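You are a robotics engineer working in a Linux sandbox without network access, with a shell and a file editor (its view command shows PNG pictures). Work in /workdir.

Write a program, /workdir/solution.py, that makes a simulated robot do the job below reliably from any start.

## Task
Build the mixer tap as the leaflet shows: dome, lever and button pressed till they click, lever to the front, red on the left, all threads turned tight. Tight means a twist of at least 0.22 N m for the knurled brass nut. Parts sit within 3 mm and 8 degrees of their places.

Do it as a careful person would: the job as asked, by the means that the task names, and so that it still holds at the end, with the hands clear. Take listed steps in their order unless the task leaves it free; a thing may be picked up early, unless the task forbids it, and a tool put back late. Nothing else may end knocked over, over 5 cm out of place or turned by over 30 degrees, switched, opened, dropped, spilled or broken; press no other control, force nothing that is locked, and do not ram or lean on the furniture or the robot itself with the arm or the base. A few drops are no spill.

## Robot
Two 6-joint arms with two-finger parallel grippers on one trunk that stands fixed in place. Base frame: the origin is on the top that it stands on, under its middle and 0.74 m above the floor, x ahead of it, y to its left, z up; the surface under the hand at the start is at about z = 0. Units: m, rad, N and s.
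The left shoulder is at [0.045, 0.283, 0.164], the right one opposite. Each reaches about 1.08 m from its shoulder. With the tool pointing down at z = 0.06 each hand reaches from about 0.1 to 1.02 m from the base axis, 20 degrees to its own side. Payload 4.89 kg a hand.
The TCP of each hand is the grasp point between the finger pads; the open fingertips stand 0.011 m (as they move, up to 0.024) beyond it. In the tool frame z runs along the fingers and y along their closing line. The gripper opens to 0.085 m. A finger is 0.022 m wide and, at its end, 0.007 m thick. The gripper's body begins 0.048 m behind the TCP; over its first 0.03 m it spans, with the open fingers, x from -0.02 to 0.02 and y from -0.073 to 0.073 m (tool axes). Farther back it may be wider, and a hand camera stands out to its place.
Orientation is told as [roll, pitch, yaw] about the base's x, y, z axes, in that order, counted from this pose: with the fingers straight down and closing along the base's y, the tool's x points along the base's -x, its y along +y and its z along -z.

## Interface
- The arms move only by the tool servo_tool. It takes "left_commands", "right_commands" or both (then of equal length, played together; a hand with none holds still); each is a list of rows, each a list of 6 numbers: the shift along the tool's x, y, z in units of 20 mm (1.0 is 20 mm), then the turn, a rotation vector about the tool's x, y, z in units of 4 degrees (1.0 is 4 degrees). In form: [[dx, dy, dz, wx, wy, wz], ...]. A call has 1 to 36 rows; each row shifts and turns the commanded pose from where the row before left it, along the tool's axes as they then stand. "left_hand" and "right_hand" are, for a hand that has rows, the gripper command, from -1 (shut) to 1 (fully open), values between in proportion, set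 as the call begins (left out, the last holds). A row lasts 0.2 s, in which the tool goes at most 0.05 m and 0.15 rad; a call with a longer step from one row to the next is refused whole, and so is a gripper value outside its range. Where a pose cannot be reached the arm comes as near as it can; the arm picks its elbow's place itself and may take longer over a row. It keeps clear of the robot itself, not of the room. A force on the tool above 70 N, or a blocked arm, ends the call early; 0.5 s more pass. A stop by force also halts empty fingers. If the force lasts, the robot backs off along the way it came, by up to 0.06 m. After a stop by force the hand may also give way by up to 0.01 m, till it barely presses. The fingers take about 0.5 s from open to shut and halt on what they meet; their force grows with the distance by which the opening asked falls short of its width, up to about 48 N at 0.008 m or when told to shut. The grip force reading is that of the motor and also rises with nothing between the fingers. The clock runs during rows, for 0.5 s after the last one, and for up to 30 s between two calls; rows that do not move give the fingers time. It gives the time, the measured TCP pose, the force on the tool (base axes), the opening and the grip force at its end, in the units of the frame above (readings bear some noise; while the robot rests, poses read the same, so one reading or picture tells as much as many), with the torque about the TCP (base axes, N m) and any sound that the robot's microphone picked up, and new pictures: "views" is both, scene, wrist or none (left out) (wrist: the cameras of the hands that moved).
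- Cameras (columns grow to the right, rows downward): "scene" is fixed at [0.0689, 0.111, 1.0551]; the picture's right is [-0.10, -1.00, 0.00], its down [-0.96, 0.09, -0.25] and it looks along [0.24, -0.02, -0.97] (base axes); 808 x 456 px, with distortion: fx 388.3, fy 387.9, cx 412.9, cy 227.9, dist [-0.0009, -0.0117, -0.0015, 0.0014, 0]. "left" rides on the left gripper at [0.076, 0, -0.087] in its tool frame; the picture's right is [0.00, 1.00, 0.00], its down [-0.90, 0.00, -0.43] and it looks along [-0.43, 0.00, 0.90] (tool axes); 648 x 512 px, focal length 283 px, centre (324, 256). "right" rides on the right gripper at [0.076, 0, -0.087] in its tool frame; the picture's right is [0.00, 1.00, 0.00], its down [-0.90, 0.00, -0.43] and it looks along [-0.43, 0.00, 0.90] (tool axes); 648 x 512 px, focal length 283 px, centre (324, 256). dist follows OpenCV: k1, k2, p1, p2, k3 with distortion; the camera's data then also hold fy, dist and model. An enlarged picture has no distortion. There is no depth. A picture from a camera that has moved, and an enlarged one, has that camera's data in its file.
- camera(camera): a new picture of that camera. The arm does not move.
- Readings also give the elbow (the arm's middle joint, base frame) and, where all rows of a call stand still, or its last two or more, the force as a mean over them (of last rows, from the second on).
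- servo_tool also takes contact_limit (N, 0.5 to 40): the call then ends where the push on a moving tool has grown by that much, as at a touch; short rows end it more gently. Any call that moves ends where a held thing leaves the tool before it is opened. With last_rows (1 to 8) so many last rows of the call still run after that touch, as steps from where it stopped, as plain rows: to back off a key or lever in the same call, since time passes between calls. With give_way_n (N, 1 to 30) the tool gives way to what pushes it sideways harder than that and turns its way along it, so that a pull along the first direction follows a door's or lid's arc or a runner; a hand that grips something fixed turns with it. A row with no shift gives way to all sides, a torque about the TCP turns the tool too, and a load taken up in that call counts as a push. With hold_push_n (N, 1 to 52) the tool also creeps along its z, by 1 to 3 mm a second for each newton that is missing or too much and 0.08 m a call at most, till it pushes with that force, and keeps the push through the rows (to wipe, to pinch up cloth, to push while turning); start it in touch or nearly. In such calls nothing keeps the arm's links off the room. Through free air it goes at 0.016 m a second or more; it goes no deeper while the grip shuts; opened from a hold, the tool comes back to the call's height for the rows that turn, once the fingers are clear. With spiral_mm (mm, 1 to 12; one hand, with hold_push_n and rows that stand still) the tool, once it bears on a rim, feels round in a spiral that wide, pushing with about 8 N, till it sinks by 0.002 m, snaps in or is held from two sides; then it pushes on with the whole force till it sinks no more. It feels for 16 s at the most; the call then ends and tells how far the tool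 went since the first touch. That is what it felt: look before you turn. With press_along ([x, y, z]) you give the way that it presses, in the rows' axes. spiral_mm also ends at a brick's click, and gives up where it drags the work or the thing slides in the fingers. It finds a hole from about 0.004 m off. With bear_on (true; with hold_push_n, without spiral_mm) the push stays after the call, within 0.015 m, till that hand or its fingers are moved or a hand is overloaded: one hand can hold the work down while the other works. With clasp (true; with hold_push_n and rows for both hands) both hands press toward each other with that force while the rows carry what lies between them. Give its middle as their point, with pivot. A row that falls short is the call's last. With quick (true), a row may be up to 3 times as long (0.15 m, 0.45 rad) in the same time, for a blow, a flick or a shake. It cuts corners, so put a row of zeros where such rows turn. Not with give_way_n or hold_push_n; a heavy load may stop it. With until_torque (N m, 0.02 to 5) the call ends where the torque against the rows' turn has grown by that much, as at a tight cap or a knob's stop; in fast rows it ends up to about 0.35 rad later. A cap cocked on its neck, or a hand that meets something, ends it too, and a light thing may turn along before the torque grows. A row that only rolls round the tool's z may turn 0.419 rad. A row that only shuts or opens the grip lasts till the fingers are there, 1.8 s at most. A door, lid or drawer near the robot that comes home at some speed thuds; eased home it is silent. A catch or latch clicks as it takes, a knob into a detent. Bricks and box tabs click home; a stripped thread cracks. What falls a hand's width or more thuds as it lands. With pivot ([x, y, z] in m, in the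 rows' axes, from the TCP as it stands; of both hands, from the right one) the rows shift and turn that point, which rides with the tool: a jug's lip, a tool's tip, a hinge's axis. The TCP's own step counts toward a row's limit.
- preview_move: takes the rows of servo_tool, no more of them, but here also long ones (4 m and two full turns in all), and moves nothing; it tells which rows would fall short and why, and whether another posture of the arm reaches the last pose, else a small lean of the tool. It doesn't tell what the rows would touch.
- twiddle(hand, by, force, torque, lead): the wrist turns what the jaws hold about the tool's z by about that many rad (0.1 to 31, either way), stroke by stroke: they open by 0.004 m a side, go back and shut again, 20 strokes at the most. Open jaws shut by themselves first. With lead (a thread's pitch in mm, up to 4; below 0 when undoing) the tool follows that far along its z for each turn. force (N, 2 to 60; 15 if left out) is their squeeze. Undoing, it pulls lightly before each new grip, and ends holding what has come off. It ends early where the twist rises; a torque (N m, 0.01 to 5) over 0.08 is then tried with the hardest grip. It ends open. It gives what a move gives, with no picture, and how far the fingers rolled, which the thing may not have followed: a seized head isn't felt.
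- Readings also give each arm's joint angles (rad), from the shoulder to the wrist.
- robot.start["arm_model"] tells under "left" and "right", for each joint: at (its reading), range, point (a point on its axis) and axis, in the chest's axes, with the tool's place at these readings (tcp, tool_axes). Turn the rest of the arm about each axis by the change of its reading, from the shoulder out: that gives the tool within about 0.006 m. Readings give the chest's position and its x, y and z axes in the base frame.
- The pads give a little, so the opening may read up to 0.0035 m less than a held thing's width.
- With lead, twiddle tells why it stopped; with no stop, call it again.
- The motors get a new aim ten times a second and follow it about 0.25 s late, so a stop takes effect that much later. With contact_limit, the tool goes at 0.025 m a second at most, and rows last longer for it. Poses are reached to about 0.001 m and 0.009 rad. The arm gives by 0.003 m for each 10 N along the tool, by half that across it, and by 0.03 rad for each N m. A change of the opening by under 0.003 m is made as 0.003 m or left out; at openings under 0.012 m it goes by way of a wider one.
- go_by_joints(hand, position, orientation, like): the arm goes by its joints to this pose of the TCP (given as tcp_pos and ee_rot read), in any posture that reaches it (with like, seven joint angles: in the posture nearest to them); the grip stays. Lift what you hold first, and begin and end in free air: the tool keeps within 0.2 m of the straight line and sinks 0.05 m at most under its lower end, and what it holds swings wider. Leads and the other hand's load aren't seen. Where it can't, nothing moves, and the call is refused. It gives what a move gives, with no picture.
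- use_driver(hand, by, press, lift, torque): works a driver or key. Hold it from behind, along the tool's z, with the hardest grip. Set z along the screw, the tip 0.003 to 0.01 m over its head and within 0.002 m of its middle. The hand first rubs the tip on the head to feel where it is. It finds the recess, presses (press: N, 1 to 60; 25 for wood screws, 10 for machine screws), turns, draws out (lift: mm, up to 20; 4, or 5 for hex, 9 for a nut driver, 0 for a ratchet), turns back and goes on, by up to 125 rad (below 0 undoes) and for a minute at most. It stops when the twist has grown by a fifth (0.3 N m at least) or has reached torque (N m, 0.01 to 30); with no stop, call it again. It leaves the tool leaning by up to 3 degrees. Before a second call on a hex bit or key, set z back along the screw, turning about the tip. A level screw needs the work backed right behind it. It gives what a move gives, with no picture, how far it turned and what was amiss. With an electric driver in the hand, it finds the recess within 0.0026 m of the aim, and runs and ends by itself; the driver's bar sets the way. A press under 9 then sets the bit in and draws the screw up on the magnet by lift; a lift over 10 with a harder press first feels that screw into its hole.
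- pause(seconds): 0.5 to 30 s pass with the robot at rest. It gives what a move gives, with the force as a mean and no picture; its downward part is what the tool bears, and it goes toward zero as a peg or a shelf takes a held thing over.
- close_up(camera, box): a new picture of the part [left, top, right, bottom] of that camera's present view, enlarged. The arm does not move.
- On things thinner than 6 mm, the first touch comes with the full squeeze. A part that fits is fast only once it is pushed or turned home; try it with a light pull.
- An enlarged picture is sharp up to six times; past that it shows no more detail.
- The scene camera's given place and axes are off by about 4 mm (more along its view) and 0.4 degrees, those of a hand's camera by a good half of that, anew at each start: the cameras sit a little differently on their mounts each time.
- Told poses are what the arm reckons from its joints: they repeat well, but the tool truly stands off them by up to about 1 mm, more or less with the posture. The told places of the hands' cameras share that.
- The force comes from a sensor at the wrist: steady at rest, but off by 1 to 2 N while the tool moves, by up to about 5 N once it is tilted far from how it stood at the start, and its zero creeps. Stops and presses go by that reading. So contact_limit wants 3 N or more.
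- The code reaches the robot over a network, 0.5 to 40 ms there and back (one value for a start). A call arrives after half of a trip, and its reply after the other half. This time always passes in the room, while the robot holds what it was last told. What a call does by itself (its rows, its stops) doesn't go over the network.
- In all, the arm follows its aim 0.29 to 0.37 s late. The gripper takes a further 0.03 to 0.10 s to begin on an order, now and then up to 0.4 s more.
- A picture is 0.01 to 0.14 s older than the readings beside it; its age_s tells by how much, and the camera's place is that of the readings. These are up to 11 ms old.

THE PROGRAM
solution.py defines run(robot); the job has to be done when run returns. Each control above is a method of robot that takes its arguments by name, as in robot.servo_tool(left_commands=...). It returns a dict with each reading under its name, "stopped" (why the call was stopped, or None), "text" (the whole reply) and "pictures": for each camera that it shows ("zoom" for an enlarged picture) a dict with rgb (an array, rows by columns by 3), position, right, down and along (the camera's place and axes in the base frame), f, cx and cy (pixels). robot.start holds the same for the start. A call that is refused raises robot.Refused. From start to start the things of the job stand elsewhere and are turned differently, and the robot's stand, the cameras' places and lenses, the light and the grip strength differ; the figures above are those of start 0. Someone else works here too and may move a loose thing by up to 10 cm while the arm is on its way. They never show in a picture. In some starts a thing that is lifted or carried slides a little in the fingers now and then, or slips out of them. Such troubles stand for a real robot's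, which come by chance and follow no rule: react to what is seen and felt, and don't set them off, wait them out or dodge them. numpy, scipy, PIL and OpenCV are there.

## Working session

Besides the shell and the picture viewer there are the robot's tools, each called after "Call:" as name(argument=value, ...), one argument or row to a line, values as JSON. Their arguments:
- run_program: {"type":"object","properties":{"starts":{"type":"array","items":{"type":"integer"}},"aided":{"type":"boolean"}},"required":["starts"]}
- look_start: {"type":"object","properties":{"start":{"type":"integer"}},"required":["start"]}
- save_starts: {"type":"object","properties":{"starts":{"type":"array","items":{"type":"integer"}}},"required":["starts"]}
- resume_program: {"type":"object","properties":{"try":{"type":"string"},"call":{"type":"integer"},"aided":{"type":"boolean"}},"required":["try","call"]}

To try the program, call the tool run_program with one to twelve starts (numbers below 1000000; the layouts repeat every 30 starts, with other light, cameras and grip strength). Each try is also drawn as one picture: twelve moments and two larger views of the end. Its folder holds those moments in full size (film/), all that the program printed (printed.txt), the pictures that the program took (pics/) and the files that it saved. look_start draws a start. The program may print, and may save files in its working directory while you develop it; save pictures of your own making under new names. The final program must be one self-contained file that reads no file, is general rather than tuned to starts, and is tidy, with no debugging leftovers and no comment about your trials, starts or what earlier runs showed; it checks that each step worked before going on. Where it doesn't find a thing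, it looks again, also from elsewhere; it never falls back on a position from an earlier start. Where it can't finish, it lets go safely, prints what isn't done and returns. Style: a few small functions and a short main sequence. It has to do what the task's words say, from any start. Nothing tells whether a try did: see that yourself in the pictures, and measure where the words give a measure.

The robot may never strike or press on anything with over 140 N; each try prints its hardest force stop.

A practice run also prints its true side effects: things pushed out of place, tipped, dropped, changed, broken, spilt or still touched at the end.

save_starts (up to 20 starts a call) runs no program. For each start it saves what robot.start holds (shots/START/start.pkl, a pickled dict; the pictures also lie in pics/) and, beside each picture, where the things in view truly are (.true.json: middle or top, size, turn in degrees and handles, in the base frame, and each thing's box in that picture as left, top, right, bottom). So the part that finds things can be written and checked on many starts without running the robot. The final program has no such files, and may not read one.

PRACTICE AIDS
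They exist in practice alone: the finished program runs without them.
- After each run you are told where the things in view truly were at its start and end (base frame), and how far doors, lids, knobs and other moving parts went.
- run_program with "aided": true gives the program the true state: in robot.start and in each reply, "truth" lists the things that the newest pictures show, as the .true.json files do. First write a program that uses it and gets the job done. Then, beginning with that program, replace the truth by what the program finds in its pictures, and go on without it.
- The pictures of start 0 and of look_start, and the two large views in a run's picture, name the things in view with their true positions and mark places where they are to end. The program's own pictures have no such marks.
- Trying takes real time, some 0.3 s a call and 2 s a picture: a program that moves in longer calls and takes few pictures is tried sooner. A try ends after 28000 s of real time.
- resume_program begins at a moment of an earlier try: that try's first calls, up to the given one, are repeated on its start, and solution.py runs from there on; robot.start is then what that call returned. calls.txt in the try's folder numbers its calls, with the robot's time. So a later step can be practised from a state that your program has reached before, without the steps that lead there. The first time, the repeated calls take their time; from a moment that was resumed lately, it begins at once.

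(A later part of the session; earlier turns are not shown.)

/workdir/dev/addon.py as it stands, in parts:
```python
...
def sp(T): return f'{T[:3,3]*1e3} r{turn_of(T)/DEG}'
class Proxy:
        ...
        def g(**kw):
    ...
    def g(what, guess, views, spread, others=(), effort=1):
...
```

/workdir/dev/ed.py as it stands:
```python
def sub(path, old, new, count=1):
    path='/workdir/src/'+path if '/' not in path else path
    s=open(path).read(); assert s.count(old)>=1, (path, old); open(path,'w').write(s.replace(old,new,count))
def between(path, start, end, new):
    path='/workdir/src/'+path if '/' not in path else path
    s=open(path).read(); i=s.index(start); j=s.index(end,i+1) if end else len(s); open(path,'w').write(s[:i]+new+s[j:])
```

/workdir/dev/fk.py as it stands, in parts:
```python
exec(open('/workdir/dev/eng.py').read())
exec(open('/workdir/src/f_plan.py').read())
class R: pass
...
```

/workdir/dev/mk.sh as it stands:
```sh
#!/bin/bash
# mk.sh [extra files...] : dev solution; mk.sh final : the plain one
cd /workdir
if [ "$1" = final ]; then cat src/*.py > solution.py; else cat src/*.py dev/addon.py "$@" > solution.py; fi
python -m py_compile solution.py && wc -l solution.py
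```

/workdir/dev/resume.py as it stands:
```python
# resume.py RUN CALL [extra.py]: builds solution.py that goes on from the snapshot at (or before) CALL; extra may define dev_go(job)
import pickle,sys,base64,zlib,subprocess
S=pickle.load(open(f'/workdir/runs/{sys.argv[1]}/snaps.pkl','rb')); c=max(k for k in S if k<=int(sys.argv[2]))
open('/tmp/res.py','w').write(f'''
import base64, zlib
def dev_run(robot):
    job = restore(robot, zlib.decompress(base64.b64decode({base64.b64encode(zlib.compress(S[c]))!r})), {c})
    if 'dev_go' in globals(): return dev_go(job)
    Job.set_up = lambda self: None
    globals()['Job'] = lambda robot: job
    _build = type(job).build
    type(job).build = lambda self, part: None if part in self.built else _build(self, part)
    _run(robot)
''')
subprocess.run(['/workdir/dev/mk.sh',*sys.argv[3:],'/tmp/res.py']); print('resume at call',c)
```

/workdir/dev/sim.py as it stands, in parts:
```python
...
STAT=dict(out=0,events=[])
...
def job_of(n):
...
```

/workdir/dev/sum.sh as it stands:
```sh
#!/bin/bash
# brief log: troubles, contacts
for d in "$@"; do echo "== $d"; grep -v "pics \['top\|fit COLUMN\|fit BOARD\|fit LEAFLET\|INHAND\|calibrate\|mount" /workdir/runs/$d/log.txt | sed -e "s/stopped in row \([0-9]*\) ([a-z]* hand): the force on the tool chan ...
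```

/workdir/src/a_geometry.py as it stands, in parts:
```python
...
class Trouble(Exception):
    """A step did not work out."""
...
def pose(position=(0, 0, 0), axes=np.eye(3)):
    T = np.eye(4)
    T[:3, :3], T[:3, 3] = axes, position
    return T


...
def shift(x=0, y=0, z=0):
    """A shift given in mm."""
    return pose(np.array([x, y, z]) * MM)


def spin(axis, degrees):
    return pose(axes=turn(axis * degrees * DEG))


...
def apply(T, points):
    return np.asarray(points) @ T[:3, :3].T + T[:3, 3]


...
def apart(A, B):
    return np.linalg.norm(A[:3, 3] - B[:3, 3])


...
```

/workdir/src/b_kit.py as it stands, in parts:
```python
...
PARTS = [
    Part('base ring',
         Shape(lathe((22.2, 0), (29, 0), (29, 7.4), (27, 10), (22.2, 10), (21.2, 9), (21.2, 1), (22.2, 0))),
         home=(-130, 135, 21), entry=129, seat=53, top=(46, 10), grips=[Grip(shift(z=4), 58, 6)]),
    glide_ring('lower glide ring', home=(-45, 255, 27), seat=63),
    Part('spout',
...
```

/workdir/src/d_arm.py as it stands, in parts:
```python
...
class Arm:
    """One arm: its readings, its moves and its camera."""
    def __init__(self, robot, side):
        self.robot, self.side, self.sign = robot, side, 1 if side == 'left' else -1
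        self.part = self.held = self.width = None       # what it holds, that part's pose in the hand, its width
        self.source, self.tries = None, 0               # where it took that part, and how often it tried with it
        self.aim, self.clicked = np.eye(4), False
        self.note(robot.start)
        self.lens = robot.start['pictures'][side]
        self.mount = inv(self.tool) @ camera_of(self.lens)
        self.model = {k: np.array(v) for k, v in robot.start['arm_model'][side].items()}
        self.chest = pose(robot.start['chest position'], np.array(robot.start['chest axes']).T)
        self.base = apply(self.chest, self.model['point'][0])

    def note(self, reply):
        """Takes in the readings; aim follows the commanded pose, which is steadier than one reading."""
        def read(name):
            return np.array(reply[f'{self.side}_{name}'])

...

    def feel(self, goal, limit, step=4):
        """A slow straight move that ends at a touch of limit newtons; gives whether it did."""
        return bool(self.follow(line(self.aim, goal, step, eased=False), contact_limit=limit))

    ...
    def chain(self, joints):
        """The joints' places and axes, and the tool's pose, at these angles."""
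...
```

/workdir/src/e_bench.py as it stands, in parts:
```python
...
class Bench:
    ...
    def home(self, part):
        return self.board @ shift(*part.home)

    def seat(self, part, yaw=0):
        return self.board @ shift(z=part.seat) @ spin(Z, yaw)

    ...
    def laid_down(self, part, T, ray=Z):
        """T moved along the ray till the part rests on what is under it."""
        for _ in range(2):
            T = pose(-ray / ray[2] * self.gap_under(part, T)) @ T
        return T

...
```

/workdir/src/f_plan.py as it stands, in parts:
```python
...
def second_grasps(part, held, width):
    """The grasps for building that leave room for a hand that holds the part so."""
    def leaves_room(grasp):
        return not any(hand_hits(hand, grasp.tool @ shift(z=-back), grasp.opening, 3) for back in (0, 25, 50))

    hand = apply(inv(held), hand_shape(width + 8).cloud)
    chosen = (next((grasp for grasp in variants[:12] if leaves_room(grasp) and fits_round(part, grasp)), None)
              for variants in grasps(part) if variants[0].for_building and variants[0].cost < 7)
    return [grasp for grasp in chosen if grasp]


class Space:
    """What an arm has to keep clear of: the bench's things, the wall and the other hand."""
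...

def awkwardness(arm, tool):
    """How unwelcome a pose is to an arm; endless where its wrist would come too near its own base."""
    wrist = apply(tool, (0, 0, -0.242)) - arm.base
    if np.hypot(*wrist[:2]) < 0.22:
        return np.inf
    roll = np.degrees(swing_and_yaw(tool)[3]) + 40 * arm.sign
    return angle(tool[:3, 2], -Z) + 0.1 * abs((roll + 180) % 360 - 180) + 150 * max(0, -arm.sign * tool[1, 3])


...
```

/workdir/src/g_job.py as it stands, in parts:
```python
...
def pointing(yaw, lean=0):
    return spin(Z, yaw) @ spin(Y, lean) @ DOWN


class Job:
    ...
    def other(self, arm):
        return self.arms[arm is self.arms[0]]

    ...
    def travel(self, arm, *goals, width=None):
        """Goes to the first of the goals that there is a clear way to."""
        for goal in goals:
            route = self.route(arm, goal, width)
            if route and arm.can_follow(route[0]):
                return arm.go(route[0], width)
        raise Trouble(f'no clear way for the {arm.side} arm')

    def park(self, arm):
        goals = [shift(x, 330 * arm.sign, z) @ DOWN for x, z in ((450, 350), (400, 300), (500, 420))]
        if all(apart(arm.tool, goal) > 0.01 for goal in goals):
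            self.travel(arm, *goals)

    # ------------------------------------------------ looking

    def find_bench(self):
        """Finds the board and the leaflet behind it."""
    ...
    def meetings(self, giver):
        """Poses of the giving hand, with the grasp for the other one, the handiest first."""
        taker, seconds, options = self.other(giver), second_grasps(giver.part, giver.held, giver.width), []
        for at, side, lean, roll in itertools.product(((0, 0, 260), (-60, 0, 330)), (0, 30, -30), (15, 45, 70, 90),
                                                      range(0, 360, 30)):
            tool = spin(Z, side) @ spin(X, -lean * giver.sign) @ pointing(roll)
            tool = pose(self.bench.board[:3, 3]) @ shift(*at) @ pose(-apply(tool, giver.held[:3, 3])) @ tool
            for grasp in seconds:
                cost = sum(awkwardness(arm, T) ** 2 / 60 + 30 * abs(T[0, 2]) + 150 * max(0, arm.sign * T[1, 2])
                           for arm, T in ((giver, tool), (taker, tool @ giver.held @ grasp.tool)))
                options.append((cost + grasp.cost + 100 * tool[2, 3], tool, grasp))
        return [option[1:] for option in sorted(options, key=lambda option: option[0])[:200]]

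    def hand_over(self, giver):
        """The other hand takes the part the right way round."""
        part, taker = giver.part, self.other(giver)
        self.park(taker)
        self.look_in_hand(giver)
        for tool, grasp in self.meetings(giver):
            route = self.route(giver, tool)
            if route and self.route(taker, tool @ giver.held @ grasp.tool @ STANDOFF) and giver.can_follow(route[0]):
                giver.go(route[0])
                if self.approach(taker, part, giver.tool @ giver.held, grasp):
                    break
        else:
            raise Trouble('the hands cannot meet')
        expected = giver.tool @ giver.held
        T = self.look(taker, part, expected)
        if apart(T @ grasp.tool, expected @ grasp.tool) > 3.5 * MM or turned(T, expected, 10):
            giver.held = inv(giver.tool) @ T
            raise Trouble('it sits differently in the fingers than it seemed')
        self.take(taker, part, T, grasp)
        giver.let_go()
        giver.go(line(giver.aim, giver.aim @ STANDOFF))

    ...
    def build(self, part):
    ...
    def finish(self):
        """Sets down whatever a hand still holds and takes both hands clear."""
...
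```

```bash
cd /workdir && cat > /tmp/e.py <<'E'
exec(open('/workdir/dev/ed.py').read())
sub('src/d_arm.py',"""        self.chest = pose(""","""        self.model['range'][5] = 0.2, np.pi - 0.2       # beyond this the wrist flips over
        self.chest = pose(""")
sub('src/g_job.py',"""        if all(apart(arm.tool, goal) > 0.01 for goal in goals):
            self.travel(arm, *goals)
""","""        try:
            if all(apart(arm.tool, goal) > 0.01 for goal in goals):
                self.travel(arm, *goals)
        except Trouble:
            arm.unwind(goals[0][:3, 3])
""")
sub('src/d_arm.py',"""    def feel(self, goal""","""    def unwind(self, position):
        \"\"\"The last resort of a hand that has no straight way out: by the joints, to point down at position.\"\"\"
        if self.part or self.tool[2, 3] < 0.22:
            raise Trouble(f'the {self.side} arm is hemmed in')
        self.note(self.robot.go_by_joints(hand=self.side, position=position.tolist(), orientation=[0, 0, 0],
                                          like=self.model['at'].tolist()))

    def feel(self, goal""")
E
cat dev/ed.py; python /tmp/e.py; cat dev/addon.py | head -150
```

```text
def sub(path, old, new, count=1):
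    path='/workdir/src/'+path if '/' not in path else path
    s=open(path).read(); assert s.count(old)>=1, (path, old); open(path,'w').write(s.replace(old,new,count))
def between(path, start, end, new):
    path='/workdir/src/'+path if '/' not in path else path
    s=open(path).read(); i=s.index(start); j=s.index(end,i+1) if end else len(s); open(path,'w').write(s[:i]+new+s[j:])


# ======================= DEV ADD-ON (logging only) =======================
import pickle, time, functools, sys
np.set_printoptions(suppress=True, linewidth=200, precision=2)
LOG = open('log.txt', 'w'); REC = []; STATE = dict(t=0, calls=0, truth={}, pics=0)
def log(*a): print(f"[{STATE['t']:.0f}s c{STATE['calls']}]", *a, file=LOG, flush=True)
def sp(T): return f'{T[:3,3]*1e3} r{turn_of(T)/DEG}'
class Proxy:
    def __init__(s, r): s.r, s.start, s.Refused = r, r.start, r.Refused
    def __getattr__(s, n):
        f = getattr(s.r, n)
        def g(**kw):
            r = f(**kw); STATE['calls'] += 1; STATE['t'] = r.get('time_s', STATE['t'])
            for t in r.get('truth', []): STATE['truth'][t['name'] + (str(t['centre'][0]) if t['name'] == 'glide ring' else '')] = t
            STATE['last'] = r.get('truth', STATE.get('last', []))
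            if n == 'camera': STATE['wide'] = STATE.get('w1', []) + r.get('truth', []); STATE['w1'] = r.get('truth', [])
            for p in r.get('pictures', {}).values(): p['call'] = STATE['calls']
            ex = [l for l in r['text'].split('\n') if l and not l.startswith(('left_', 'right_', 'chest', 'time_s', 'left joints', 'right joints', 'head pan', 'stops so far'))]
            if n in ('twiddle',) or (n == 'servo_tool' and (ex or 'contact_limit' in kw or 'hold_push_n' in kw)) or (n == 'preview_move' and 'every row' not in r['text']):
                side = kw.get('hand') or ('left' if 'left_commands' in kw else 'right')
                log('   ', n, {k: v for k, v in kw.items() if k in ('contact_limit', 'hold_push_n', 'spiral_mm')}, *([np.array(r[side + '_tcp_pos']) * 1e3, 'F', r[side + '_wrist_force'], 'w', round(r[side + '_opening'] * 1e3, 1)] if side + '_tcp_pos' in r else []), str(ex)[:170])
            return r
        return g
_View_init = View.__init__
def _vi(s, picture, camera, hand):
    _View_init(s, picture, camera, hand); s.call = picture.get('call')
View.__init__ = _vi
def _name(shape): return next((p.name for p in PARTS if p.shape is shape), None) or {id(BOARD): 'BOARD', id(COLUMN): 'COLUMN', id(LEAFLET): 'LEAFLET', id(HOLDERS): 'HOLDERS'}.get(id(shape), 'hand')
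_fit, _fit_part, _search, DEPTH = fit, fit_part, search, [0]
TRUE = {'base ring': 'tap base ring', 'spout': 'tap spout', 'cartridge': 'tap cartridge', 'nut': 'knurled brass nut', 'dome': 'tap dome', 'lever': 'tap lever', 'button': 'hot and cold button'}
def truth_of(name, near):
    c = [t for t in STATE.get('last', []) if t['name'] == TRUE.get(name, 'glide ring' if 'glide' in name else name)]
    if not c: return ''
    t = min(c, key=lambda t: np.linalg.norm(np.array(t['centre']) - near))
    return f"TRUE {np.array(t['centre'])*1e3} yaw {t['yaw']+90:.0f} tilt {t['tilt']}"
def _wrap(f, kind):
    def g(what, guess, views, spread, others=(), effort=1):
        DEPTH[0] += 1
        try: T, q = f(what, guess, views, spread, others, effort)
        finally: DEPTH[0] -= 1
        if DEPTH[0] == 0 and (tuple(spread) != (1, 1, 1, 0, 3) or q > 0.5):
            shape = getattr(what, 'shape', what); name = _name(shape); mid = apply(T, (shape.cloud.min(0) + shape.cloud.max(0)) / 2)
            inhand = np.allclose(views[0].hand[0][1], np.eye(4))
            D = inv(guess) @ T
            log(f'  fit {name} q={q:.2f}', 'INHAND' if inhand else '', f'd={(T-guess)[:3,3]*1e3} dr={turn_of(D)/DEG}', f'at {T[:3,3]*1e3}' if inhand or name.isupper() else f'mid {mid*1e3} yaw {np.degrees(np.arctan2(T[1,0],T[0,0])):.1f} tilt {angle(T[:3,2],Z):.1f} {truth_of(name, mid)}', 'pics', [v.call for v in views])
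            REC.append(dict(name=name, kind=kind, guess=guess, spread=spread, effort=effort, T=T, q=q, others=[(_name(s), U) for s, U in others], views=[dict(call=v.call, camera=v.camera, f=v.f, centre=v.centre, tool=v.hand[0][1], opening=getattr(v.hand[0][0], 'opening', 85)) for v in views], truth=STATE.get('last')))
        return T, q
    return g
fit, fit_part = _wrap(_fit, 'fit'), _wrap(_fit_part, 'fit_part')
def vrec(v): return dict(call=v.call, camera=v.camera, f=v.f, centre=v.centre, tool=v.hand[0][1], opening=getattr(v.hand[0][0], 'opening', 85))
def brec(bench): return dict(board=bench.board.copy(), leaflet=bench.leaflet, places={p.name: U.copy() for p, U in bench.places.items()})
def midof(part, T): return apply(T, (part.shape.cloud.min(0) + part.shape.cloud.max(0)) / 2)
def desc(part, T): return f'mid {np.round(midof(part, T)*1e3,1)} yaw {np.degrees(np.arctan2(T[1,0],T[0,0])):.0f} tilt {angle(T[:3,2],Z):.0f}'
def wide_truth(part): return [t for t in STATE.get('wide', []) if t['name'] == TRUE.get(part.name, 'glide ring')]
def search(part, bench, views, hunches=()):
    DEPTH[0] += 1; t = time.process_time()
    try: leads = _search(part, bench, views, hunches)
    finally: DEPTH[0] -= 1
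    tr = wide_truth(part)
    miss = lambda T: min([np.linalg.norm(midof(part, T) - t['centre']) * 1e3 for t in tr] or [999])
    log(f'  search {part.name}', desc(part, leads[0][0]), ' '.join(f'{q:.2f}/{miss(T):.0f}' for T, q in leads[:7]), 'TRUE', *sorted({f"{np.array(t['centre'])*1e3} yaw {t['yaw']+90:.0f} tilt {t['tilt']}" for t in tr}), f'{time.process_time()-t:.0f}s')
    REC.append(dict(name=part.name, kind='search', leads=leads, hunches=list(hunches), views=[v.call for v in views], truth=tr, **brec(bench)))
    return leads
_identify = identify
def identify(part, lead, bench, views):
    DEPTH[0] += 1; t = time.process_time()
    try: T, q = _identify(part, lead, bench, views)
    finally: DEPTH[0] -= 1
    log(f'  identify {part.name} q={q:.2f}', desc(part, T), truth_of(part.name, midof(part, T)), [v.call for v in views], f'{time.process_time()-t:.0f}s')
    REC.append(dict(name=part.name, kind='identify', lead=lead, T=T, q=q, views=[vrec(v) for v in views], truth=wide_truth(part), **brec(bench)))
    return T, q
_overhead = overhead
def overhead(views):
    v = _overhead(views); v.call = f"top{STATE['calls'] - 6}"
    cv2.imwrite(v.call + '.png', v.rgb[..., ::-1]); REC.append(dict(kind='top', call=v.call, camera=v.camera, f=v.f, centre=v.centre, tool=v.hand[0][1]))
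    return v
_hand_shape = hand_shape
def hand_shape(width, boxes=slice(None)):
    s = _hand_shape(width, boxes); s.opening = width; return s
def _step(name):
    f = getattr(Job, name)
    def g(self, *a, **k):
        log(name, *[getattr(x, 'name', None) or getattr(x, 'side', None) or (f'grasp {sp(x.tool @ DOWN)} open {x.opening} b={x.for_building}' if isinstance(x, Grasp) else '') for x in a])
        try: r = f(self, *a, **k)
        except Trouble as e: log('  TROUBLE in', name, e); raise
        if name == 'calibrate': log('  ->', r * 1e3, 'mount', a[0].mount[:3, 3] * 1e3)
        if name == 'take': log('  -> held', sp(a[0].held @ DOWN), 'w', round(a[0].opening, 1), 'lean', round(angle(a[0].tool[:3, 2], -Z)))
        if name == 'inspect': log('  -> proud', round(r, 2))
        return r
    setattr(Job, name, g)
for _n in ('find_bench', 'calibrate', 'survey', 'pick_up', 'take', 'hand_over', 'put_on', 'put_back', 'find', 'inspect', 'press', 'screw_tight', 'swing_to_front', 'check_spout', 'finish'): _step(_n)
_run = run
def run(robot):
    try: (globals().get('dev_run') or _run)(Proxy(robot))
    finally:
        log('cpu', round(time.process_time()), 'rss', __import__('resource').getrusage(0).ru_maxrss // 1024); pickle.dump(REC, open('rec.pkl', 'wb'))
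_survey = Job.survey
LIMIT = [8]
def _limited(self, *a, **k):
    self.surveys = getattr(self, 'surveys', 0) + 1
    if self.surveys > LIMIT[0]: raise SystemError('DEV survey limit')
    return _survey(self, *a, **k)
Job.survey = _limited
SNAPS = {}
def snapshot(job):
    enc = lambda v: ('P', v.name) if isinstance(v, Part) else {enc(k): enc(x) for k, x in v.items()} if isinstance(v, dict) else type(v)(enc(x) for x in v) if isinstance(v, (list, set)) else v
    plain = lambda o, skip: enc({k: v for k, v in vars(o).items() if k not in skip})
    st = {k: v for k, v in job.robot.start.items() if k not in ('pictures', 'truth')}
    st['pictures'] = {s: {k: (v.shape if k == 'rgb' else v) for k, v in job.robot.start['pictures'][s].items()} for s in ('left', 'right')}
    SNAPS[STATE['calls']] = pickle.dumps(dict(start=st, job=plain(job, ('robot', 'arms', 'bench', 'backdrops')), backdrops={a.side: __import__('zlib').compress(m.tobytes()) for a, m in job.backdrops.items()}, bench=plain(job.bench, ()), arms=[plain(a, ('robot', 'lens')) for a in job.arms]))
    pickle.dump(SNAPS, open('snaps.pkl', 'wb'))
def restore(robot, blob, call):
    S = pickle.loads(blob); names = {p.name: p for p in PARTS}
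    dec = lambda v: names[v[1]] if isinstance(v, tuple) and len(v) == 2 and isinstance(v[0], str) and v[0] == 'P' else {dec(k): dec(x) for k, x in v.items()} if isinstance(v, dict) else type(v)(dec(x) for x in v) if isinstance(v, (list, set)) else v
    for p in S['start']['pictures'].values(): p['rgb'] = np.zeros(p['rgb'], np.uint8)
    robot.start = S['start']; STATE['calls'] = call
    job = Job(robot); vars(job).update(dec(S['job'])); vars(job.bench).update(dec(S['bench']))
    for a, s in zip(job.arms, S['arms']): vars(a).update(dec(s))
    job.backdrops = {a: np.frombuffer(__import__('zlib').decompress(S['backdrops'][a.side]), np.uint8).reshape(1400, 1000).copy() for a in job.arms if a.side in S.get('backdrops', {})}
    return job
for _n in ('advance', 'finish'):
    def _mk(f):
        def g(self, *a):
            snapshot(self); return f(self, *a)
        return g
    setattr(Job, _n, _mk(getattr(Job, _n)))
```

```bash
cd /workdir && sed -i "s/for a, s in zip(job.arms, S\['arms'\]): vars(a).update(dec(s))/for a, s in zip(job.arms, S['arms']): vars(a).update({k: v for k, v in dec(s).items() if k != 'model'})/" dev/addon.py && dev/sum.sh 027_start50 | grep -n "hand_over\|pick_up\|take\|held" | head; cat dev/sim.py; cat /tmp/a.py; cat dev/x_drop.py
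```

```text
6:[287s c182] pick_up spout
9:[319s c187] take left spout grasp [-62.81 0. 14.04] r[ -0. -177. -0.] open 32 b=False
11:[325s c190] -> held [ 63.84 0.03 -10.57] r[ -0.38 177.16 0.27] w 20.7 lean 5
12:[326s c191] hand_over left
15:[345s c200] take right spout grasp [-0. -3.22 53.16] r[ 9.42 9.42 -89.64] open 66 b=True
17:[352s c203] -> held [-7.59 0.12 53.33] r[ 9.27 -9.3 -89.67] w 54.0 lean 80
# kinematic dry run of the planning (no vision, no contacts)
import pickle,sys,time,glob,json,os
for f in sorted(glob.glob('/workdir/src/*.py')): exec(open(f).read())
np.set_printoptions(suppress=True,linewidth=200,precision=2)
BYNAME={p.name:p for p in PARTS}
STAT=dict(out=0,events=[])
class Fake:
    class Refused(Exception): pass
    def __init__(s,n): s.start=pickle.load(open(f'/workdir/shots/{n}/start.pkl','rb'))
    def preview_move(self,**k): return dict(text='every row is in reach')
    def twiddle(self,**k): return dict(stopped='twist')
def _follow(self,poses,width=None,**o):
    r=self.track(poses,self.joints)
    if r is None: STAT['events'].append('UNREACH'); raise Trouble('unreachable')
    self.joints=r[0]; STAT['out']=max(STAT['out'],r[1][:,1].max()); self.aim=self.tool=poses[-1]
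    if width is not None: self.opening=width if width else (STAT.get('w',0)-1 if STAT.get('taking') else 0)
Arm.follow=_follow
_note=Arm.note
Arm.note=lambda s,r: _note(s,r) if 'text' in r else r
_g=Space.grasp_of
def _go(s,*a,**k):
    g=_g(s,*a,**k)
    if g: STAT['w']=g.width; STAT['g']=g
    return g
Space.grasp_of=_go
_t=Job.take
def _take(s,arm,part,T,v):
    STAT.update(taking=True,w=v.width,g=v)
    try: _t(s,arm,part,T,v)
    finally: STAT['taking']=False
    g=STAT['g']; STAT['events'].append(f"{arm.side[0]}:w{g.width:.0f},c{g.cost:.0f},l{angle(arm.tool[:3,2],-Z):.0f}")
Job.take=_take
Job.survey=lambda s,but=None:None
Job.look=lambda s,arm,part,T:T
Job.look_in_hand=lambda s,arm:None
def _aim(s,arm):
    part=arm.part; seat=s.bench.board@shift(z=part.seat)
    if not part.keyed: seat=seat@spin(Z,turn_of(inv(seat)@arm.tool@arm.held)[2]/DEG)
    return seat@inv(arm.held)
Job.aim_at_tap=_aim
def _inspect(s,arm,part):
    at=s.bench.board@shift(z=max(part.seat+part.top[1]/2,95))
    s.travel(arm,*(at@pointing(yaw*arm.sign,-15)@shift(z=-105) for yaw in(-40,-80,0)),width=70)
    s.bench.places[part]=s.bench.board@shift(z=part.seat)
    if s.efforts: arm.clicked=True
    return 0 if s.efforts else 5
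Job.inspect=_inspect
class Lost(Exception): pass
def _find(s,part): raise Lost()
Job.find=_find
def truth(n):
    T={}
    for f in glob.glob(f'/workdir/shots/{n}/pics/*.true.json'):
        t=json.load(open(f)); t=t if isinstance(t,list) else t['things']
        for x in t: T[x['name']]=x
    return T
def job_of(n):
    T=truth(n); job=Job(Fake(n))
    if 'tap kit board' in T: c=np.array(T['tap kit board']['centre'][:2])+(0.045,0)
    else: c=np.array(T['tap dome']['centre'][:2])-(0.06,-0.15)
    lf=T['tap leaflet']
    job.bench=b=Bench(pose((*c,0)),pose((*lf['centre'][:2],0))@spin(Z,lf['yaw']+90)@shift(-70))
    b.places={p:b.home(p) for p in PARTS}
    for name,p in(('tap cartridge',BYNAME['cartridge']),('tap spout',BYNAME['spout'])):
        if name not in T: continue
        t=T[name]; A=spin(Z,t['yaw']+90)@spin(X,90 if t['tilt']>45 else 0)
        m=(p.shape.cloud.min(0)+p.shape.cloud.max(0))/2; U=pose(t['centre'])@A@pose(-m)
        if apart(U,b.places[p])>0.01: b.places[p]=b.laid_down(p,U)
    b.former=dict(b.places)
    return job
_p=Job.put_on
def _put(s,arm):
    part=arm.part; _p(s,arm); z=(s.bench.places[part]-s.bench.board)[2,3]/MM-part.seat
    if z>0.5: STAT['events'].append(f'+{z:.0f}')
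    s.bench.places[part]=s.bench.board@shift(z=part.seat)
Job.put_on=_put
exec(open('/workdir/dev/sim.py').read())
for n in map(int,sys.argv[1:]):
    t=time.time(); job=job_of(n); STAT.update(out=0,events=[])
    try:
        for arm in job.arms:
            job.park(job.other(arm)); top=apply(job.bench.board,(0,0,.129))
            for yaw, lean, at in ((70, -25, (0, 0, 85)), (10, 0, (30, 0, 50)), (-30, 22, (30, 25, 100)),(-90, -25, (0, -20, 85)), (-150, 0, (0, 0, 70))):
                job.travel(arm, pose(top) @ pointing(yaw * arm.sign, lean) @ inv(shift(*at)),width=85)
        for arm in job.arms[::-1]:
            job.park(job.other(arm)); job.travel(arm,shift(360,110*arm.sign,400)@pointing(0,12))
        for p in PARTS: job.build(p)
        job.finish(); r='ok'
    except (Lost,Trouble) as e: r=f'FAIL {len(job.built)} {e}'
    print(n,r,f"out {STAT['out']-job.bench.board[1,3]:.3f}",' '.join(STAT['events']),f'{time.time()-t:.0f}s',flush=True)
# ---- DEV: drops parts on the way
LIMIT[0] = 16
DROP = dict(rng=None, done=set(), p=0.75)
_go = Arm.go
def _dropping(self, poses, width=None):
    caller = sys._getframe(1).f_code.co_name
    if DROP['rng'] is None: DROP['rng'] = np.random.default_rng(int(self.robot.start['pictures']['left']['rgb'].sum()))
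    rng = DROP['rng']
    if self.part and self.part not in DROP['done'] and caller == 'bring_over':
        DROP['done'].add(self.part)
        if rng.random() < DROP['p']:
            i = int(rng.integers(1, len(poses)))
            self.follow(poses[:i]); self.follow(poses[i:i + 2], self.width + 14)
            log('DROP', self.part.name, 'at', self.tool[:3, 3] * 1e3); self.part = None
            raise Trouble('it slipped out of the fingers')
    return _go(self, poses, width)
Arm.go = _dropping
_find = Job.find
def _checked(self, part):
    try: _find(self, part)
    except Trouble: pass
    T = self.bench.places.get(part)
    others = [midof(p, U) for p, U in self.bench.places.items() if p is not part and 'glide' in p.name]
    tr = [t for t in wide_truth(part) if all(np.linalg.norm(o - t['centre']) > 0.008 for o in others)]
    if not tr:
        log('FIND', part.name, 'no truth in view', T is not None)
    elif T is not None and np.linalg.norm(midof(part, T) - tr[-1]['centre']) < 0.008:
        return log('FIND ok', part.name, desc(part, T), 'true tilt', tr[-1]['tilt'])
    else:
        log('FIND FAILED', part.name, 'missed' if T is None else 'WRONG', self.misses, tr[-1])
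        if T is None and self.misses < 3: raise Trouble('it is not to be seen')
        if T is not None and self.troubles < 4: return
        self.bench.places.pop(part, None); self.misses = 0
        lead = pose(tr[-1]['centre']) @ pose(-part.shape.middle); views = self.close_views(part, lead)
        if views: self.bench.places[part] = identify(part, lead, self.bench, views)[0]
    if part not in self.bench.places: raise Trouble('it is not to be seen')
Job.find = _checked
```

```bash
cd /workdir && cat > dev/simlie.py <<'E'
# dry run: parts lying any way, anywhere
exec(open('/workdir/dev/sim.py').read())
def _unwind(s,p): STAT['events'].append('UNWIND'); raise Trouble('unwind')
Arm.unwind=_unwind
seed=int(sys.argv[1]); rng=np.random.default_rng(seed); names=sys.argv[2:]
import io
for k,part in enumerate(PARTS):
    if names and part.name.split()[0] not in names: continue
    for x,y in part.rests:
        n=int(rng.integers(30)); job=job_of(n); b=job.bench; STAT.update(out=0,events=[]); t=time.time()
        b.places={p:b.home(p) for p in PARTS}
        for p in PARTS[:k]: b.places[p]=b.seat(p); job.built.append(p)
        del b.places[part]; sp=Space(b)
        for _ in range(200):
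            at=rng.uniform((-190,-300),(90,300))
            T=b.laid_down(part,b.board@shift(*at,60)@spin(Z,rng.uniform(0,360))@spin(Y,y)@spin(X,x)@pose(-part.shape.middle))
            c=apply(T,part.shape.cloud)
            if abs(c[:,2].min()-0.015)<0.003 and sp.tree.query(c[c[:,2]>0.022])[0].min()>0.004: break
        b.places[part]=T
        for a in job.arms: job.park(a)
        with contextlib.redirect_stdout(io.StringIO()) as o:
            try: job.build(part); job.finish(); r='ok'
            except (Lost,Trouble) as e: r=f'FAIL {e}'
        print(n,part.name,(x,y),at.round(),r,' '.join(STAT['events'][:8]),'|'.join(dict.fromkeys(o.getvalue().split('\n')))[:150],f'{time.time()-t:.0f}s',flush=True)
E
(timeout 560 python dev/simlie.py 1 spout cartridge lever > /tmp/l1.txt &  timeout 560 python dev/simlie.py 1 base nut dome button lower > /tmp/l2.txt; wait); cat /tmp/l1.txt /tmp/l2.txt
```

```text
14 spout (0, 0) [  76. -214.] ok r:w54,c0,l0  9s
15 spout (0, -12) [-152.  -58.] ok l:w54,c0,l12  3s
15 spout (0, -23) [-179. -239.] ok r:w54,c0,l23  4s
7 spout (88, 0) [-131.  156.] ok l:w20,c0,l6 r:w54,c10,l44  5s
16 spout (-88, 0) [-153.  -10.] ok l:w20,c0,l6 r:w54,c10,l44  6s
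5 spout (108, 0) [-183. -216.] ok r:w20,c0,l2 l:w54,c13,l52  5s
11 spout (-108, 0) [-176.   76.] ok r:w20,c0,l2 l:w54,c13,l50  5s
10 spout (180, -12) [-59. 203.] ok l:w20,c0,l3 r:w54,c6,l95  25s
12 cartridge (0, 0) [ -90. -212.] ok r:w9,c0,l0  20s
10 cartridge (90, 0) [-166.  -29.] ok r:w35,c12,l18 l:w9,c0,l27  5s
22 lever (0, 0) [-183.   -5.] ok l:w44,c12,l24  4s
1 lever (0, -18) [  66. -300.] ok r:w44,c6,l6  2s
3 lever (180, 8) [  5. 236.] ok l:w20,c0,l3 r:w44,c6,l79  19s
1 lever (90, 0) [-33. 192.] ok l:w7,c0,l6 r:w44,c0,l47  2s
13 lever (-90, 0) [-106.   72.] ok l:w7,c0,l18 r:w44,c0,l49  9s
14 base ring (0, 0) [-152.  -58.] ok r:w58,c12,l0 +13  6s
15 base ring (45, 0) [-158.   74.] ok l:w58,c18,l9 +17  1s
10 base ring (90, 0) [  21. -211.] ok r:w58,c0,l16 l:w58,c6,l43 +19  5s
18 base ring (135, 0) [ -9. 132.] FAIL   base ring: no hand can get at it| 4s
29 base ring (180, 0) [-183.  104.] ok l:w58,c4,l0 r:w58,c6,l78 +19  21sTraceback (most recent call last):
  File "/workdir/dev/simlie.py", line 18, in <module>
    if abs(c[:,2].min()-0.015)<0.003 and sp.tree.query(c[c[:,2]>0.022])[0].min()>0.004: break
                                         ~~~~~~~~~~~~~~~~~~~~~~~~~~~~~~~~~~~~~^^
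    return umr_minimum(a, axis, None, out, keepdims, initial, where)
ValueError: zero-size array to reduction operation minimum which has no identity
```

```bash
cd /workdir && sed -i 's/c\[c\[:,2\]>0.022\]/c[c[:,2]>min(0.022,c[:,2].max()-1e-4)]/' dev/simlie.py && (timeout 560 python dev/simlie.py 2 nut dome button lower > /tmp/l1.txt &  timeout 560 python dev/simlie.py 3 nut dome button lower > /tmp/l2.txt; wait); cat /tmp/l1.txt /tmp/l2.txt
```

```text
25 lower glide ring (0, 0) [-106.  189.] ok l:w54,c16,l0 +2  2s
7 lower glide ring (40, 0) [ -33. -210.] ok r:w54,c18,l4 +9  2s
20 nut (0, 0) [  0. 210.] ok l:w50,c0,l0  4s
20 nut (45, 0) [-18. 198.] ok l:w50,c18,l9 +2  1s
2 nut (90, 0) [-95.  14.] FAIL   nut: no hand can get at it| 4s
20 nut (135, 0) [-162. -277.] ok r:w50,c0,l13 l:w50,c6,l68  5s
17 nut (180, 0) [ -76. -182.] ok r:w50,c0,l0 l:w50,c6,l78 UNREACH nut: unreachable| 8s
13 dome (0, 0) [-139.   62.] ok l:w57,c14,l12  6s
2 dome (45, 0) [-162. -164.] ok r:w57,c18,l9  2s
24 lower glide ring (0, 0) [-164.  -40.] ok r:w54,c16,l0 +2  3s
2 lower glide ring (40, 0) [-182.  124.] ok l:w54,c18,l4 +10  1s
7 nut (0, 0) [ -6. 110.] ok l:w50,c0,l0  3s
2 nut (45, 0) [-161.  210.] ok l:w50,c18,l9 +2  2s
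27 nut (90, 0) [  48. -199.] ok r:w50,c0,l6 l:w50,c13,l43  3s
14 nut (135, 0) [ -87. -249.] ok r:w50,c0,l3 l:w50,c6,l57  4s
21 nut (180, 0) [-135.   -3.] ok l:w50,c23,l36 r:w50,c6,l68  11s
6 dome (0, 0) [ -80. -288.] ok r:w57,c14,l12  6s
4 dome (45, 0) [ 56. 108.] ok l:w57,c23,l26  3s
6 dome (90, 0) [-163.   86.] ok l:w57,c0,l6 r:w57,c0,l39  5s
14 dome (135, 0) [-148.   67.] ok l:w57,c0,l22 r:w57,c6,l57  7s
```

```bash
cd /workdir && sed -i 's/for x,y in part.rests:/for x,y in part.rests[slice(*eval(os.environ.get("R","(None,)")))]:/' dev/simlie.py && sed -i 's/with contextlib.redirect_stdout(io.StringIO()) as o:/with contextlib.redirect_stdout(Tee()) as o:/; s/^import io/import io\nclass Tee(io.StringIO):\n    def write(s,t):\n        if s.tell()>150: raise Lost("many troubles")\n        return super().write(t)/' dev/simlie.py && (timeout 500 python dev/simlie.py 2 nut dome button lower > /tmp/l1.txt &  timeout 500 python dev/simlie.py 3 nut dome button lower > /tmp/l2.txt; wait); tail -n +10 /tmp/l1.txt; tail -n +12 /tmp/l2.txt
```

```text
12 dome (180, 0) [ 72. 226.] FAIL many troubles l:w57,c0,l0 dome: the hands cannot meet|dome: no clear way for the left arm 229s
9 button (0, 0) [-188.  219.] ok l:w18,c6,l12  4s
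21 button (45, 0) [ 17. 177.] ok l:w18,c18,l9  2s
26 button (90, 0) [-161. -207.] ok r:w10,c14,l6 l:w18,c8,l39  10s
26 button (135, 0) [-119.   89.] ok l:w18,c6,l9 r:w18,c20,l77  7s
8 button (180, 0) [ 23. 278.] ok l:w18,c0,l0 r:w18,c6,l84 UNREACH button: unreachable| 18s
```

```bash
cd /workdir && cat > /tmp/p.py <<'E'
exec(open('/workdir/dev/sim.py').read())
np.set_printoptions(precision=3)
job=job_of(12)
for a in job.arms:
    P,A,T=a.chain(a.joints); print(a.joints); print(np.c_[P,A]); print(T[:3,3]); n=A[1]; print('offset',(P-a.base)@n,(T[:3,3]-a.base)@n, a.base)
E
python /tmp/p.py
```

```text
[0.3   0.14  0.    1.478 1.618 1.571 0.302]
[[ 0.06   0.42   0.164  0.     0.    -1.   ]
 [ 0.019  0.288  0.164  0.296  0.955  0.   ]
 [ 0.019  0.288  0.164  0.     0.     0.   ]
 [ 0.115  0.396  0.585  0.296  0.955  0.   ]
 [ 0.489  0.28   0.566 -0.296 -0.955 -0.   ]
 [ 0.451  0.159  0.566  0.955 -0.296 -0.   ]
 [ 0.547  0.129  0.466  0.    -0.     1.   ]]
[0.547 0.129 0.324]
offset [ 0.    -0.138 -0.138 -0.007 -0.007 -0.134 -0.134] -0.1339548589520614 [0.06  0.42  0.164]
[-0.021 -0.171  0.     1.59   1.419  1.571 -0.019]
[[ 0.06  -0.42   0.164  0.     0.     1.   ]
 [ 0.063 -0.282  0.164  0.021  1.     0.   ]
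 [ 0.063 -0.282  0.164  0.     0.     0.   ]
 [-0.012 -0.411  0.583  0.021  1.    -0.   ]
 [ 0.375 -0.419  0.642 -0.021 -1.    -0.   ]
 [ 0.378 -0.293  0.642 -1.     0.021  0.   ]
 [ 0.478 -0.295  0.542 -0.    -0.    -1.   ]]
[ 0.478 -0.295  0.4  ]
offset [0.    0.138 0.138 0.007 0.007 0.134 0.134] 0.13400457320426543 [ 0.06  -0.42   0.164]
```

```bash
cd /workdir && cat > /tmp/e.py <<'E'
exec(open('/workdir/dev/ed.py').read())
between('f_plan.py','def awkwardness','    roll = np.degrees','''def awkwardness(arm, tool):
    """How unwelcome a pose is to an arm; endless where its wrist would come too near its own base or flip over."""
    x, y, _ = apply(tool, (0, 0, -0.242)) - arm.base
    heading = np.arctan2(y, x) + arm.sign * np.arcsin(min(1, 0.134 / np.hypot(x, y)))
    if np.hypot(x, y) < 0.22 or abs(tool[1, 2] * np.cos(heading) - tool[0, 2] * np.sin(heading)) > 0.95:
        return np.inf
''')
sub('f_plan.py','variants[0].cost < 7)','variants[0].cost <= 12)')
between('g_job.py','        for at, side, lean, roll in itertools.product(((0, 0, 260)','    def hand_over','''        for at, side, lean, roll in itertools.product(((0, 0, 260), (-60, 0, 330)), (0, 25, -25, 45, -45),
                                                      (15, 45, 70, 90), range(0, 360, 30)):
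            tool = spin(Z, side) @ spin(X, -lean * giver.sign) @ pointing(roll)
            tool = pose(self.bench.board[:3, 3]) @ shift(*at) @ pose(-apply(tool, giver.held[:3, 3])) @ tool
            own = strain(giver, tool) + 100 * tool[2, 3]
            options += [(own + strain(taker, tool @ giver.held @ grasp.tool) + grasp.cost, tool, grasp)
                        for grasp in seconds if own < np.inf]
        return [option[1:] for option in sorted(options, key=lambda option: option[0])[:200] if option[0] < np.inf]

''')
sub('g_job.py','''        taker, seconds, options = self.other(giver)''','''        def strain(arm, T):
            return awkwardness(arm, T) ** 2 / 60 + 30 * abs(T[0, 2]) + 150 * max(0, arm.sign * T[1, 2])

        taker, seconds, options = self.other(giver)''')
E
python /tmp/e.py; cat >> dev/sim.py <<'E'
_ho=Job.hand_over
def _hand(s,g):
    t=time.time(); n=[0]; _r=Job.route
    def r(s,*a,**k): n[0]+=1; return _r(s,*a,**k)
    Job.route=r
    try: _ho(s,g)
    finally: Job.route=_r; STAT['events'].append(f'[{n[0]}r {time.time()-t:.0f}s j5 {g.joints[5]:.2f} {s.other(g).joints[5]:.2f}]')
Job.hand_over=_hand
E
sed -i 's/for x,y in part.rests\[slice(\*eval(os.environ.get("R","(None,)")))\]:/for x,y in [r for r in part.rests if abs(r[0])>=int(os.environ.get("R",0))]:/' dev/simlie.py
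(R=170 timeout 500 python dev/simlie.py 2 > /tmp/l1.txt &  R=170 timeout 500 python dev/simlie.py 3 > /tmp/l2.txt; wait); cat /tmp/l1.txt /tmp/l2.txt
```

```text
25 base ring (180, 0) [-22. 137.] ok l:w58,c11,l0 r:w58,c12,l67 [7r 5s j5 0.60 0.84] +19  13s
7 spout (180, -12) [ -21. -233.] ok r:w20,c0,l3 l:w54,c12,l86 [22r 5s j5 0.69 1.70]  17s
28 nut (180, 0) [ 76. 260.] ok l:w50,c0,l0 r:w50,c12,l67 [15r 5s j5 0.61 1.12] +1  10s
18 dome (180, 0) [-177.  172.] ok l:w57,c0,l12 r:w57,c12,l76 [3r 3s j5 0.46 0.41]  7s
0 lever (180, 8) [-105.   -3.] ok l:w20,c0,l21 r:w44,c12,l57 [3r 2s j5 0.37 0.62]  5s
28 button (180, 0) [-19. 209.] ok l:w18,c0,l0 r:w18,c12,l66 [3r 1s j5 0.62 1.33]  11s
24 base ring (180, 0) [-164.  -40.] ok r:w58,c4,l0 l:w58,c12,l87 [11r 7s j5 0.59 0.66] +19  14s
2 spout (180, -12) [ 49. 187.] ok l:w20,c0,l3 r:w54,c12,l66 [5r 1s j5 0.49 0.60]  16s
17 nut (180, 0) [ -59. -204.] ok r:w50,c0,l0 l:w50,c12,l66 UNREACH [3r 3s j5 0.35 0.43] +1 nut: unreachable| 8s
9 dome (180, 0) [-178.  -18.] ok r:w57,c0,l24 l:w57,c12,l66 [3r 4s j5 0.35 0.45]  9s
14 lever (180, 8) [-139. -299.] ok r:w44,c0,l8 l:w44,c12,l86 [3r 1s j5 0.35 0.33]  3s
14 button (180, 0) [ -50. -120.] ok r:w10,c0,l0 l:w18,c12,l66 [9r 6s j5 0.65 1.38]  11s
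```

```bash
cd /workdir && cp -r src dev/src_v28 && python dev/resume.py 027_start50 191
```

```text
1617 solution.py
resume at call 191
```

Call:
resume_program(
  try="027_start50",
  call=191,
  aided=true,
)

```text
start 50: the program ran to its end; ended at 864 s after 283 calls; force stops 0; side effects: none; picture: runs/028_start50/film.png
truly, at the start (base frame, m): tap base ring middle [0.255, 0.155, 0.026], turned -90.0 degrees; glide ring middle [0.25, 0.275, 0.029], turned -90.0 degrees; tap spout middle [0.386, 0.185, 0.049], turned -90.0 degrees; glide ring middle [0.34, 0.275, 0.029], turned -90.0 degrees; tap cartridge middle [0.194, -0.143, 0.046], turned 25.0 degrees; knurled brass nut middle [0.35, -0.13, 0.026], turned -90.0 degrees; tap dome middle [0.445, -0.13, 0.032], turned -90.0 degrees; tap lever middle [0.404, -0.235, 0.038], turned -90.0 degrees; hot and cold button middle [0.255, -0.225, 0.029], turned -90.0 degrees; tap leaflet middle [0.648, -0.049, 0.133], turned -92.0 degrees; tap body middle [0.385, 0.02, 0.072], turned -90.0 degrees
truly, at the end (base frame, m): tap base ring middle [0.385, 0.02, 0.058], turned -90.0 degrees; glide ring middle [0.385, 0.02, 0.113], turned -90.0 degrees; tap spout middle [0.319, 0.021, 0.1], turned -91.0 degrees; glide ring middle [0.385, 0.02, 0.065], turned 174.0 degrees; tap dome middle [0.385, 0.02, 0.129], turned -92.0 degrees; tap lever middle [0.349, 0.02, 0.163], turned -91.0 degrees; hot and cold button middle [0.385, 0.02, 0.171], turned -90.0 degrees; tap leaflet middle [0.648, -0.049, 0.133], turned -92.0 degrees; tap body middle [0.385, 0.02, 0.072], turned -90.0 degrees
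nut: it slipped out of the fingers
The tap is built.
```

```bash
cd /workdir && dev/sum.sh 028_start50 | grep -v "  fit" | head -24 | cut -c1-150; python dev/resume.py 026_start41 332
```

```text
== 028_start50
[0s c191] hand_over left
[347s c201] fit spout q=0.69 d=[ 0.5 -1.1 0.85] dr=[ 0.06 0.25 -0.53] mid [451.22 15.91 294.65] yaw -152.0 tilt 87.7 TRUE [451. 16. 295.] yaw -67 tilt
[347s c201] fit spout q=0.69 d=[ 0.53 -1.13 0.9 ] dr=[ 0.06 0.29 -0.33] mid [451.15 15.78 294.88] yaw -152.0 tilt 87.7 TRUE [451. 16. 295.] yaw -67 ti
[347s c201] take right spout grasp [-0. -6.3 52.16] r[ 18.82 -18.82 88.56] open 66 b=True
[352s c203] {lim: 8} [405.1 -28.5 269.5] F [-2.1, 2.8, 1.2] w 66.3 []
[353s c204] -> held [14.86 0.26 49.85] r[18.74 19.05 88.51] w 54.0 lean 67
[356s c206] put_on right
[376s c218] {lim: 7} [384.7 13. 176.7] F [-0.6, 1.6, 0.5] w 54.0 []
[381s c219] {lim: 18} [384.5 12.8 119.6] F [0.2, -0.8, 7.0] w 54.0 []
[386s c222] inspect right spout
[390s c226] fit spout q=0.74 d=[-0. 0.25 0.64] dr=[ 0.07 -1.28 -0.55] mid [318.49 20.92 99.98] yaw -0.8 tilt 1.3 TRUE [319. 21. 101.] yaw -1 tilt 1 pi
[390s c226] fit spout q=0.73 d=[-0.07 0.23 -1.26] dr=[ 0.1 -1.26 -0.52] mid [318.43 20.86 100.11] yaw -0.8 tilt 1.3 TRUE [319. 21. 101.] yaw -1 tilt 1
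[390s c226] -> proud 0.64
[390s c226] pick_up upper glide ring
[400s c231] fit upper glide ring q=0.81 d=[-0.56 -0.27 0.2 ] dr=[-0.04 -0.29 0. ] mid [249.74 274.68 29.33] yaw -0.1 tilt 0.3 TRUE [250. 275. 29.] yaw
[400s c231] fit upper glide ring q=0.81 d=[-0.56 -0.27 0.2 ] dr=[-0.04 -0.29 0. ] mid [249.73 274.68 29.33] yaw -0.1 tilt 0.3 TRUE [250. 275. 29.] yaw
[400s c232] take left upper glide ring grasp [-0. 0. 17.5] r[ -0. -0. -45.] open 66 b=True
[404s c234] {lim: 8} [250.5 274.5 44.4] F [0.2, -0.3, 0.4] w 66.0 []
[405s c235] -> held [ 0.81 -0.57 17.37] r[ 0.08 0.09 -45.12] w 51.9 lean 0
[407s c236] put_on left
[416s c244] {lim: 7} [385.8 19.4 141.7] F [-0.7, -0.5, 0.7] w 51.9 []
[417s c245] {lim: 18} [385.6 19.5 133.3] F [0.3, -0.1, 0.4] w 51.9 []
[420s c248] inspect left upper glide ring
1617 solution.py
resume at call 332
```

Call:
resume_program(
  try="026_start41",
  call=332,
  aided=true,
)

```text
start 41: the program ran to its end; ended at 1185 s after 259 calls; force stops 1, the hardest at 70 N; side effects: none; picture: runs/029_start41/film.png
truly, at the start (base frame, m): tap base ring middle [0.255, 0.055, 0.026], turned -90.0 degrees; glide ring middle [0.25, 0.175, 0.029], turned -90.0 degrees; tap spout middle [0.386, 0.085, 0.049], turned -90.0 degrees; glide ring middle [0.34, 0.175, 0.029], turned -90.0 degrees; tap cartridge middle [0.211, -0.205, 0.046], turned 82.0 degrees; knurled brass nut middle [0.35, -0.23, 0.026], turned -90.0 degrees; tap dome middle [0.445, -0.23, 0.032], turned -90.0 degrees; tap lever middle [0.404, -0.335, 0.038], turned -90.0 degrees; hot and cold button middle [0.255, -0.325, 0.029], turned -90.0 degrees; tap leaflet middle [0.644, -0.187, 0.133], turned -88.0 degrees; tap body middle [0.385, -0.08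, 0.072], turned -90.0 degrees; tap kit board middle [0.34, -0.08, 0.023], turned -90.0 degrees
truly, at the end (base frame, m): tap base ring middle [0.385, -0.08, 0.058], turned -84.0 degrees; glide ring middle [0.385, -0.08, 0.113], turned -91.0 degrees; tap spout middle [0.319, -0.08, 0.1], turned -90.0 degrees; glide ring middle [0.385, -0.08, 0.065], turned -90.0 degrees; tap dome middle [0.385, -0.08, 0.129], turned -90.0 degrees; tap lever middle [0.349, -0.081, 0.163], turned -90.0 degrees; hot and cold button middle [0.385, -0.081, 0.171], turned -89.0 degrees; tap leaflet middle [0.644, -0.187, 0.133], turned -88.0 degrees; tap body middle [0.385, -0.08, 0.072], turned -90.0 degrees; tap kit board middle [0.34, -0.08, 0.023], turned -90.0 degrees
button: no hand can get at it
The tap is built.
```

```bash
cd /workdir && ls runs | tail -3 && dev/sum.sh 029_start41 | grep -v "  fit" | grep -n "TROUBLE\|pick_up\|hand_over\|find\|search\|identify\|survey" | cut -c1-190
```

```text
027_start50
028_start50
029_start41
2:[0s c332] find cartridge
3:[0s c332] survey
4:[650s c354] search button mid [ 251.9 -326.8 24.8] yaw -4 tilt 8 0.65/6 0.56/4 0.48/956 0.40/408 0.23/747 0.15/755 0.08/886 TRUE [ 255. -325. 29.] yaw 0 tilt 0 9s
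5:[650s c354] search cartridge mid [ 244.5 -126. 30. ] yaw 179 tilt 89 0.63/4 0.62/4 0.32/62 0.19/43 0.18/85 0.09/763 0.07/522 TRUE [ 245. -126. 34.] yaw 91 tilt 90 9s
6:[692s c360] identify cartridge q=0.83 mid [ 244.6 -125.4 33.9] yaw -180 tilt 89 TRUE [ 245. -126. 34.] yaw 91 tilt 90 [357, 360] 18s
7:[692s c360] pick_up cartridge
13:[728s c368] hand_over right
26:[796s c398] pick_up nut
51:[936s c432] pick_up dome
72:[978s c465] pick_up lever
94:[1023s c503] pick_up button
95:[1023s c503] TROUBLE in pick_up no hand can get at it
96:[1023s c503] find button
97:[1023s c503] survey
98:[1037s c525] search button mid [ 251.9 -326.8 25.3] yaw -4 tilt 7 0.64/5 0.62/3 0.59/5 0.44/405 0.36/953 0.10/893 0.09/623 TRUE [ 255. -325. 29.] yaw 0 tilt 0 10s
99:[1080s c532] identify button q=0.85 mid [ 255. -325. 29.] yaw -0 tilt 0 TRUE [ 255. -325. 29.] yaw 0 tilt 0 [528, 532] 19s
100:[1080s c532] pick_up button
123:[1154s c567] survey
```

```bash
cd /workdir && python dev/resume.py 026_start38 684
```

```text
1617 solution.py
resume at call 684
```

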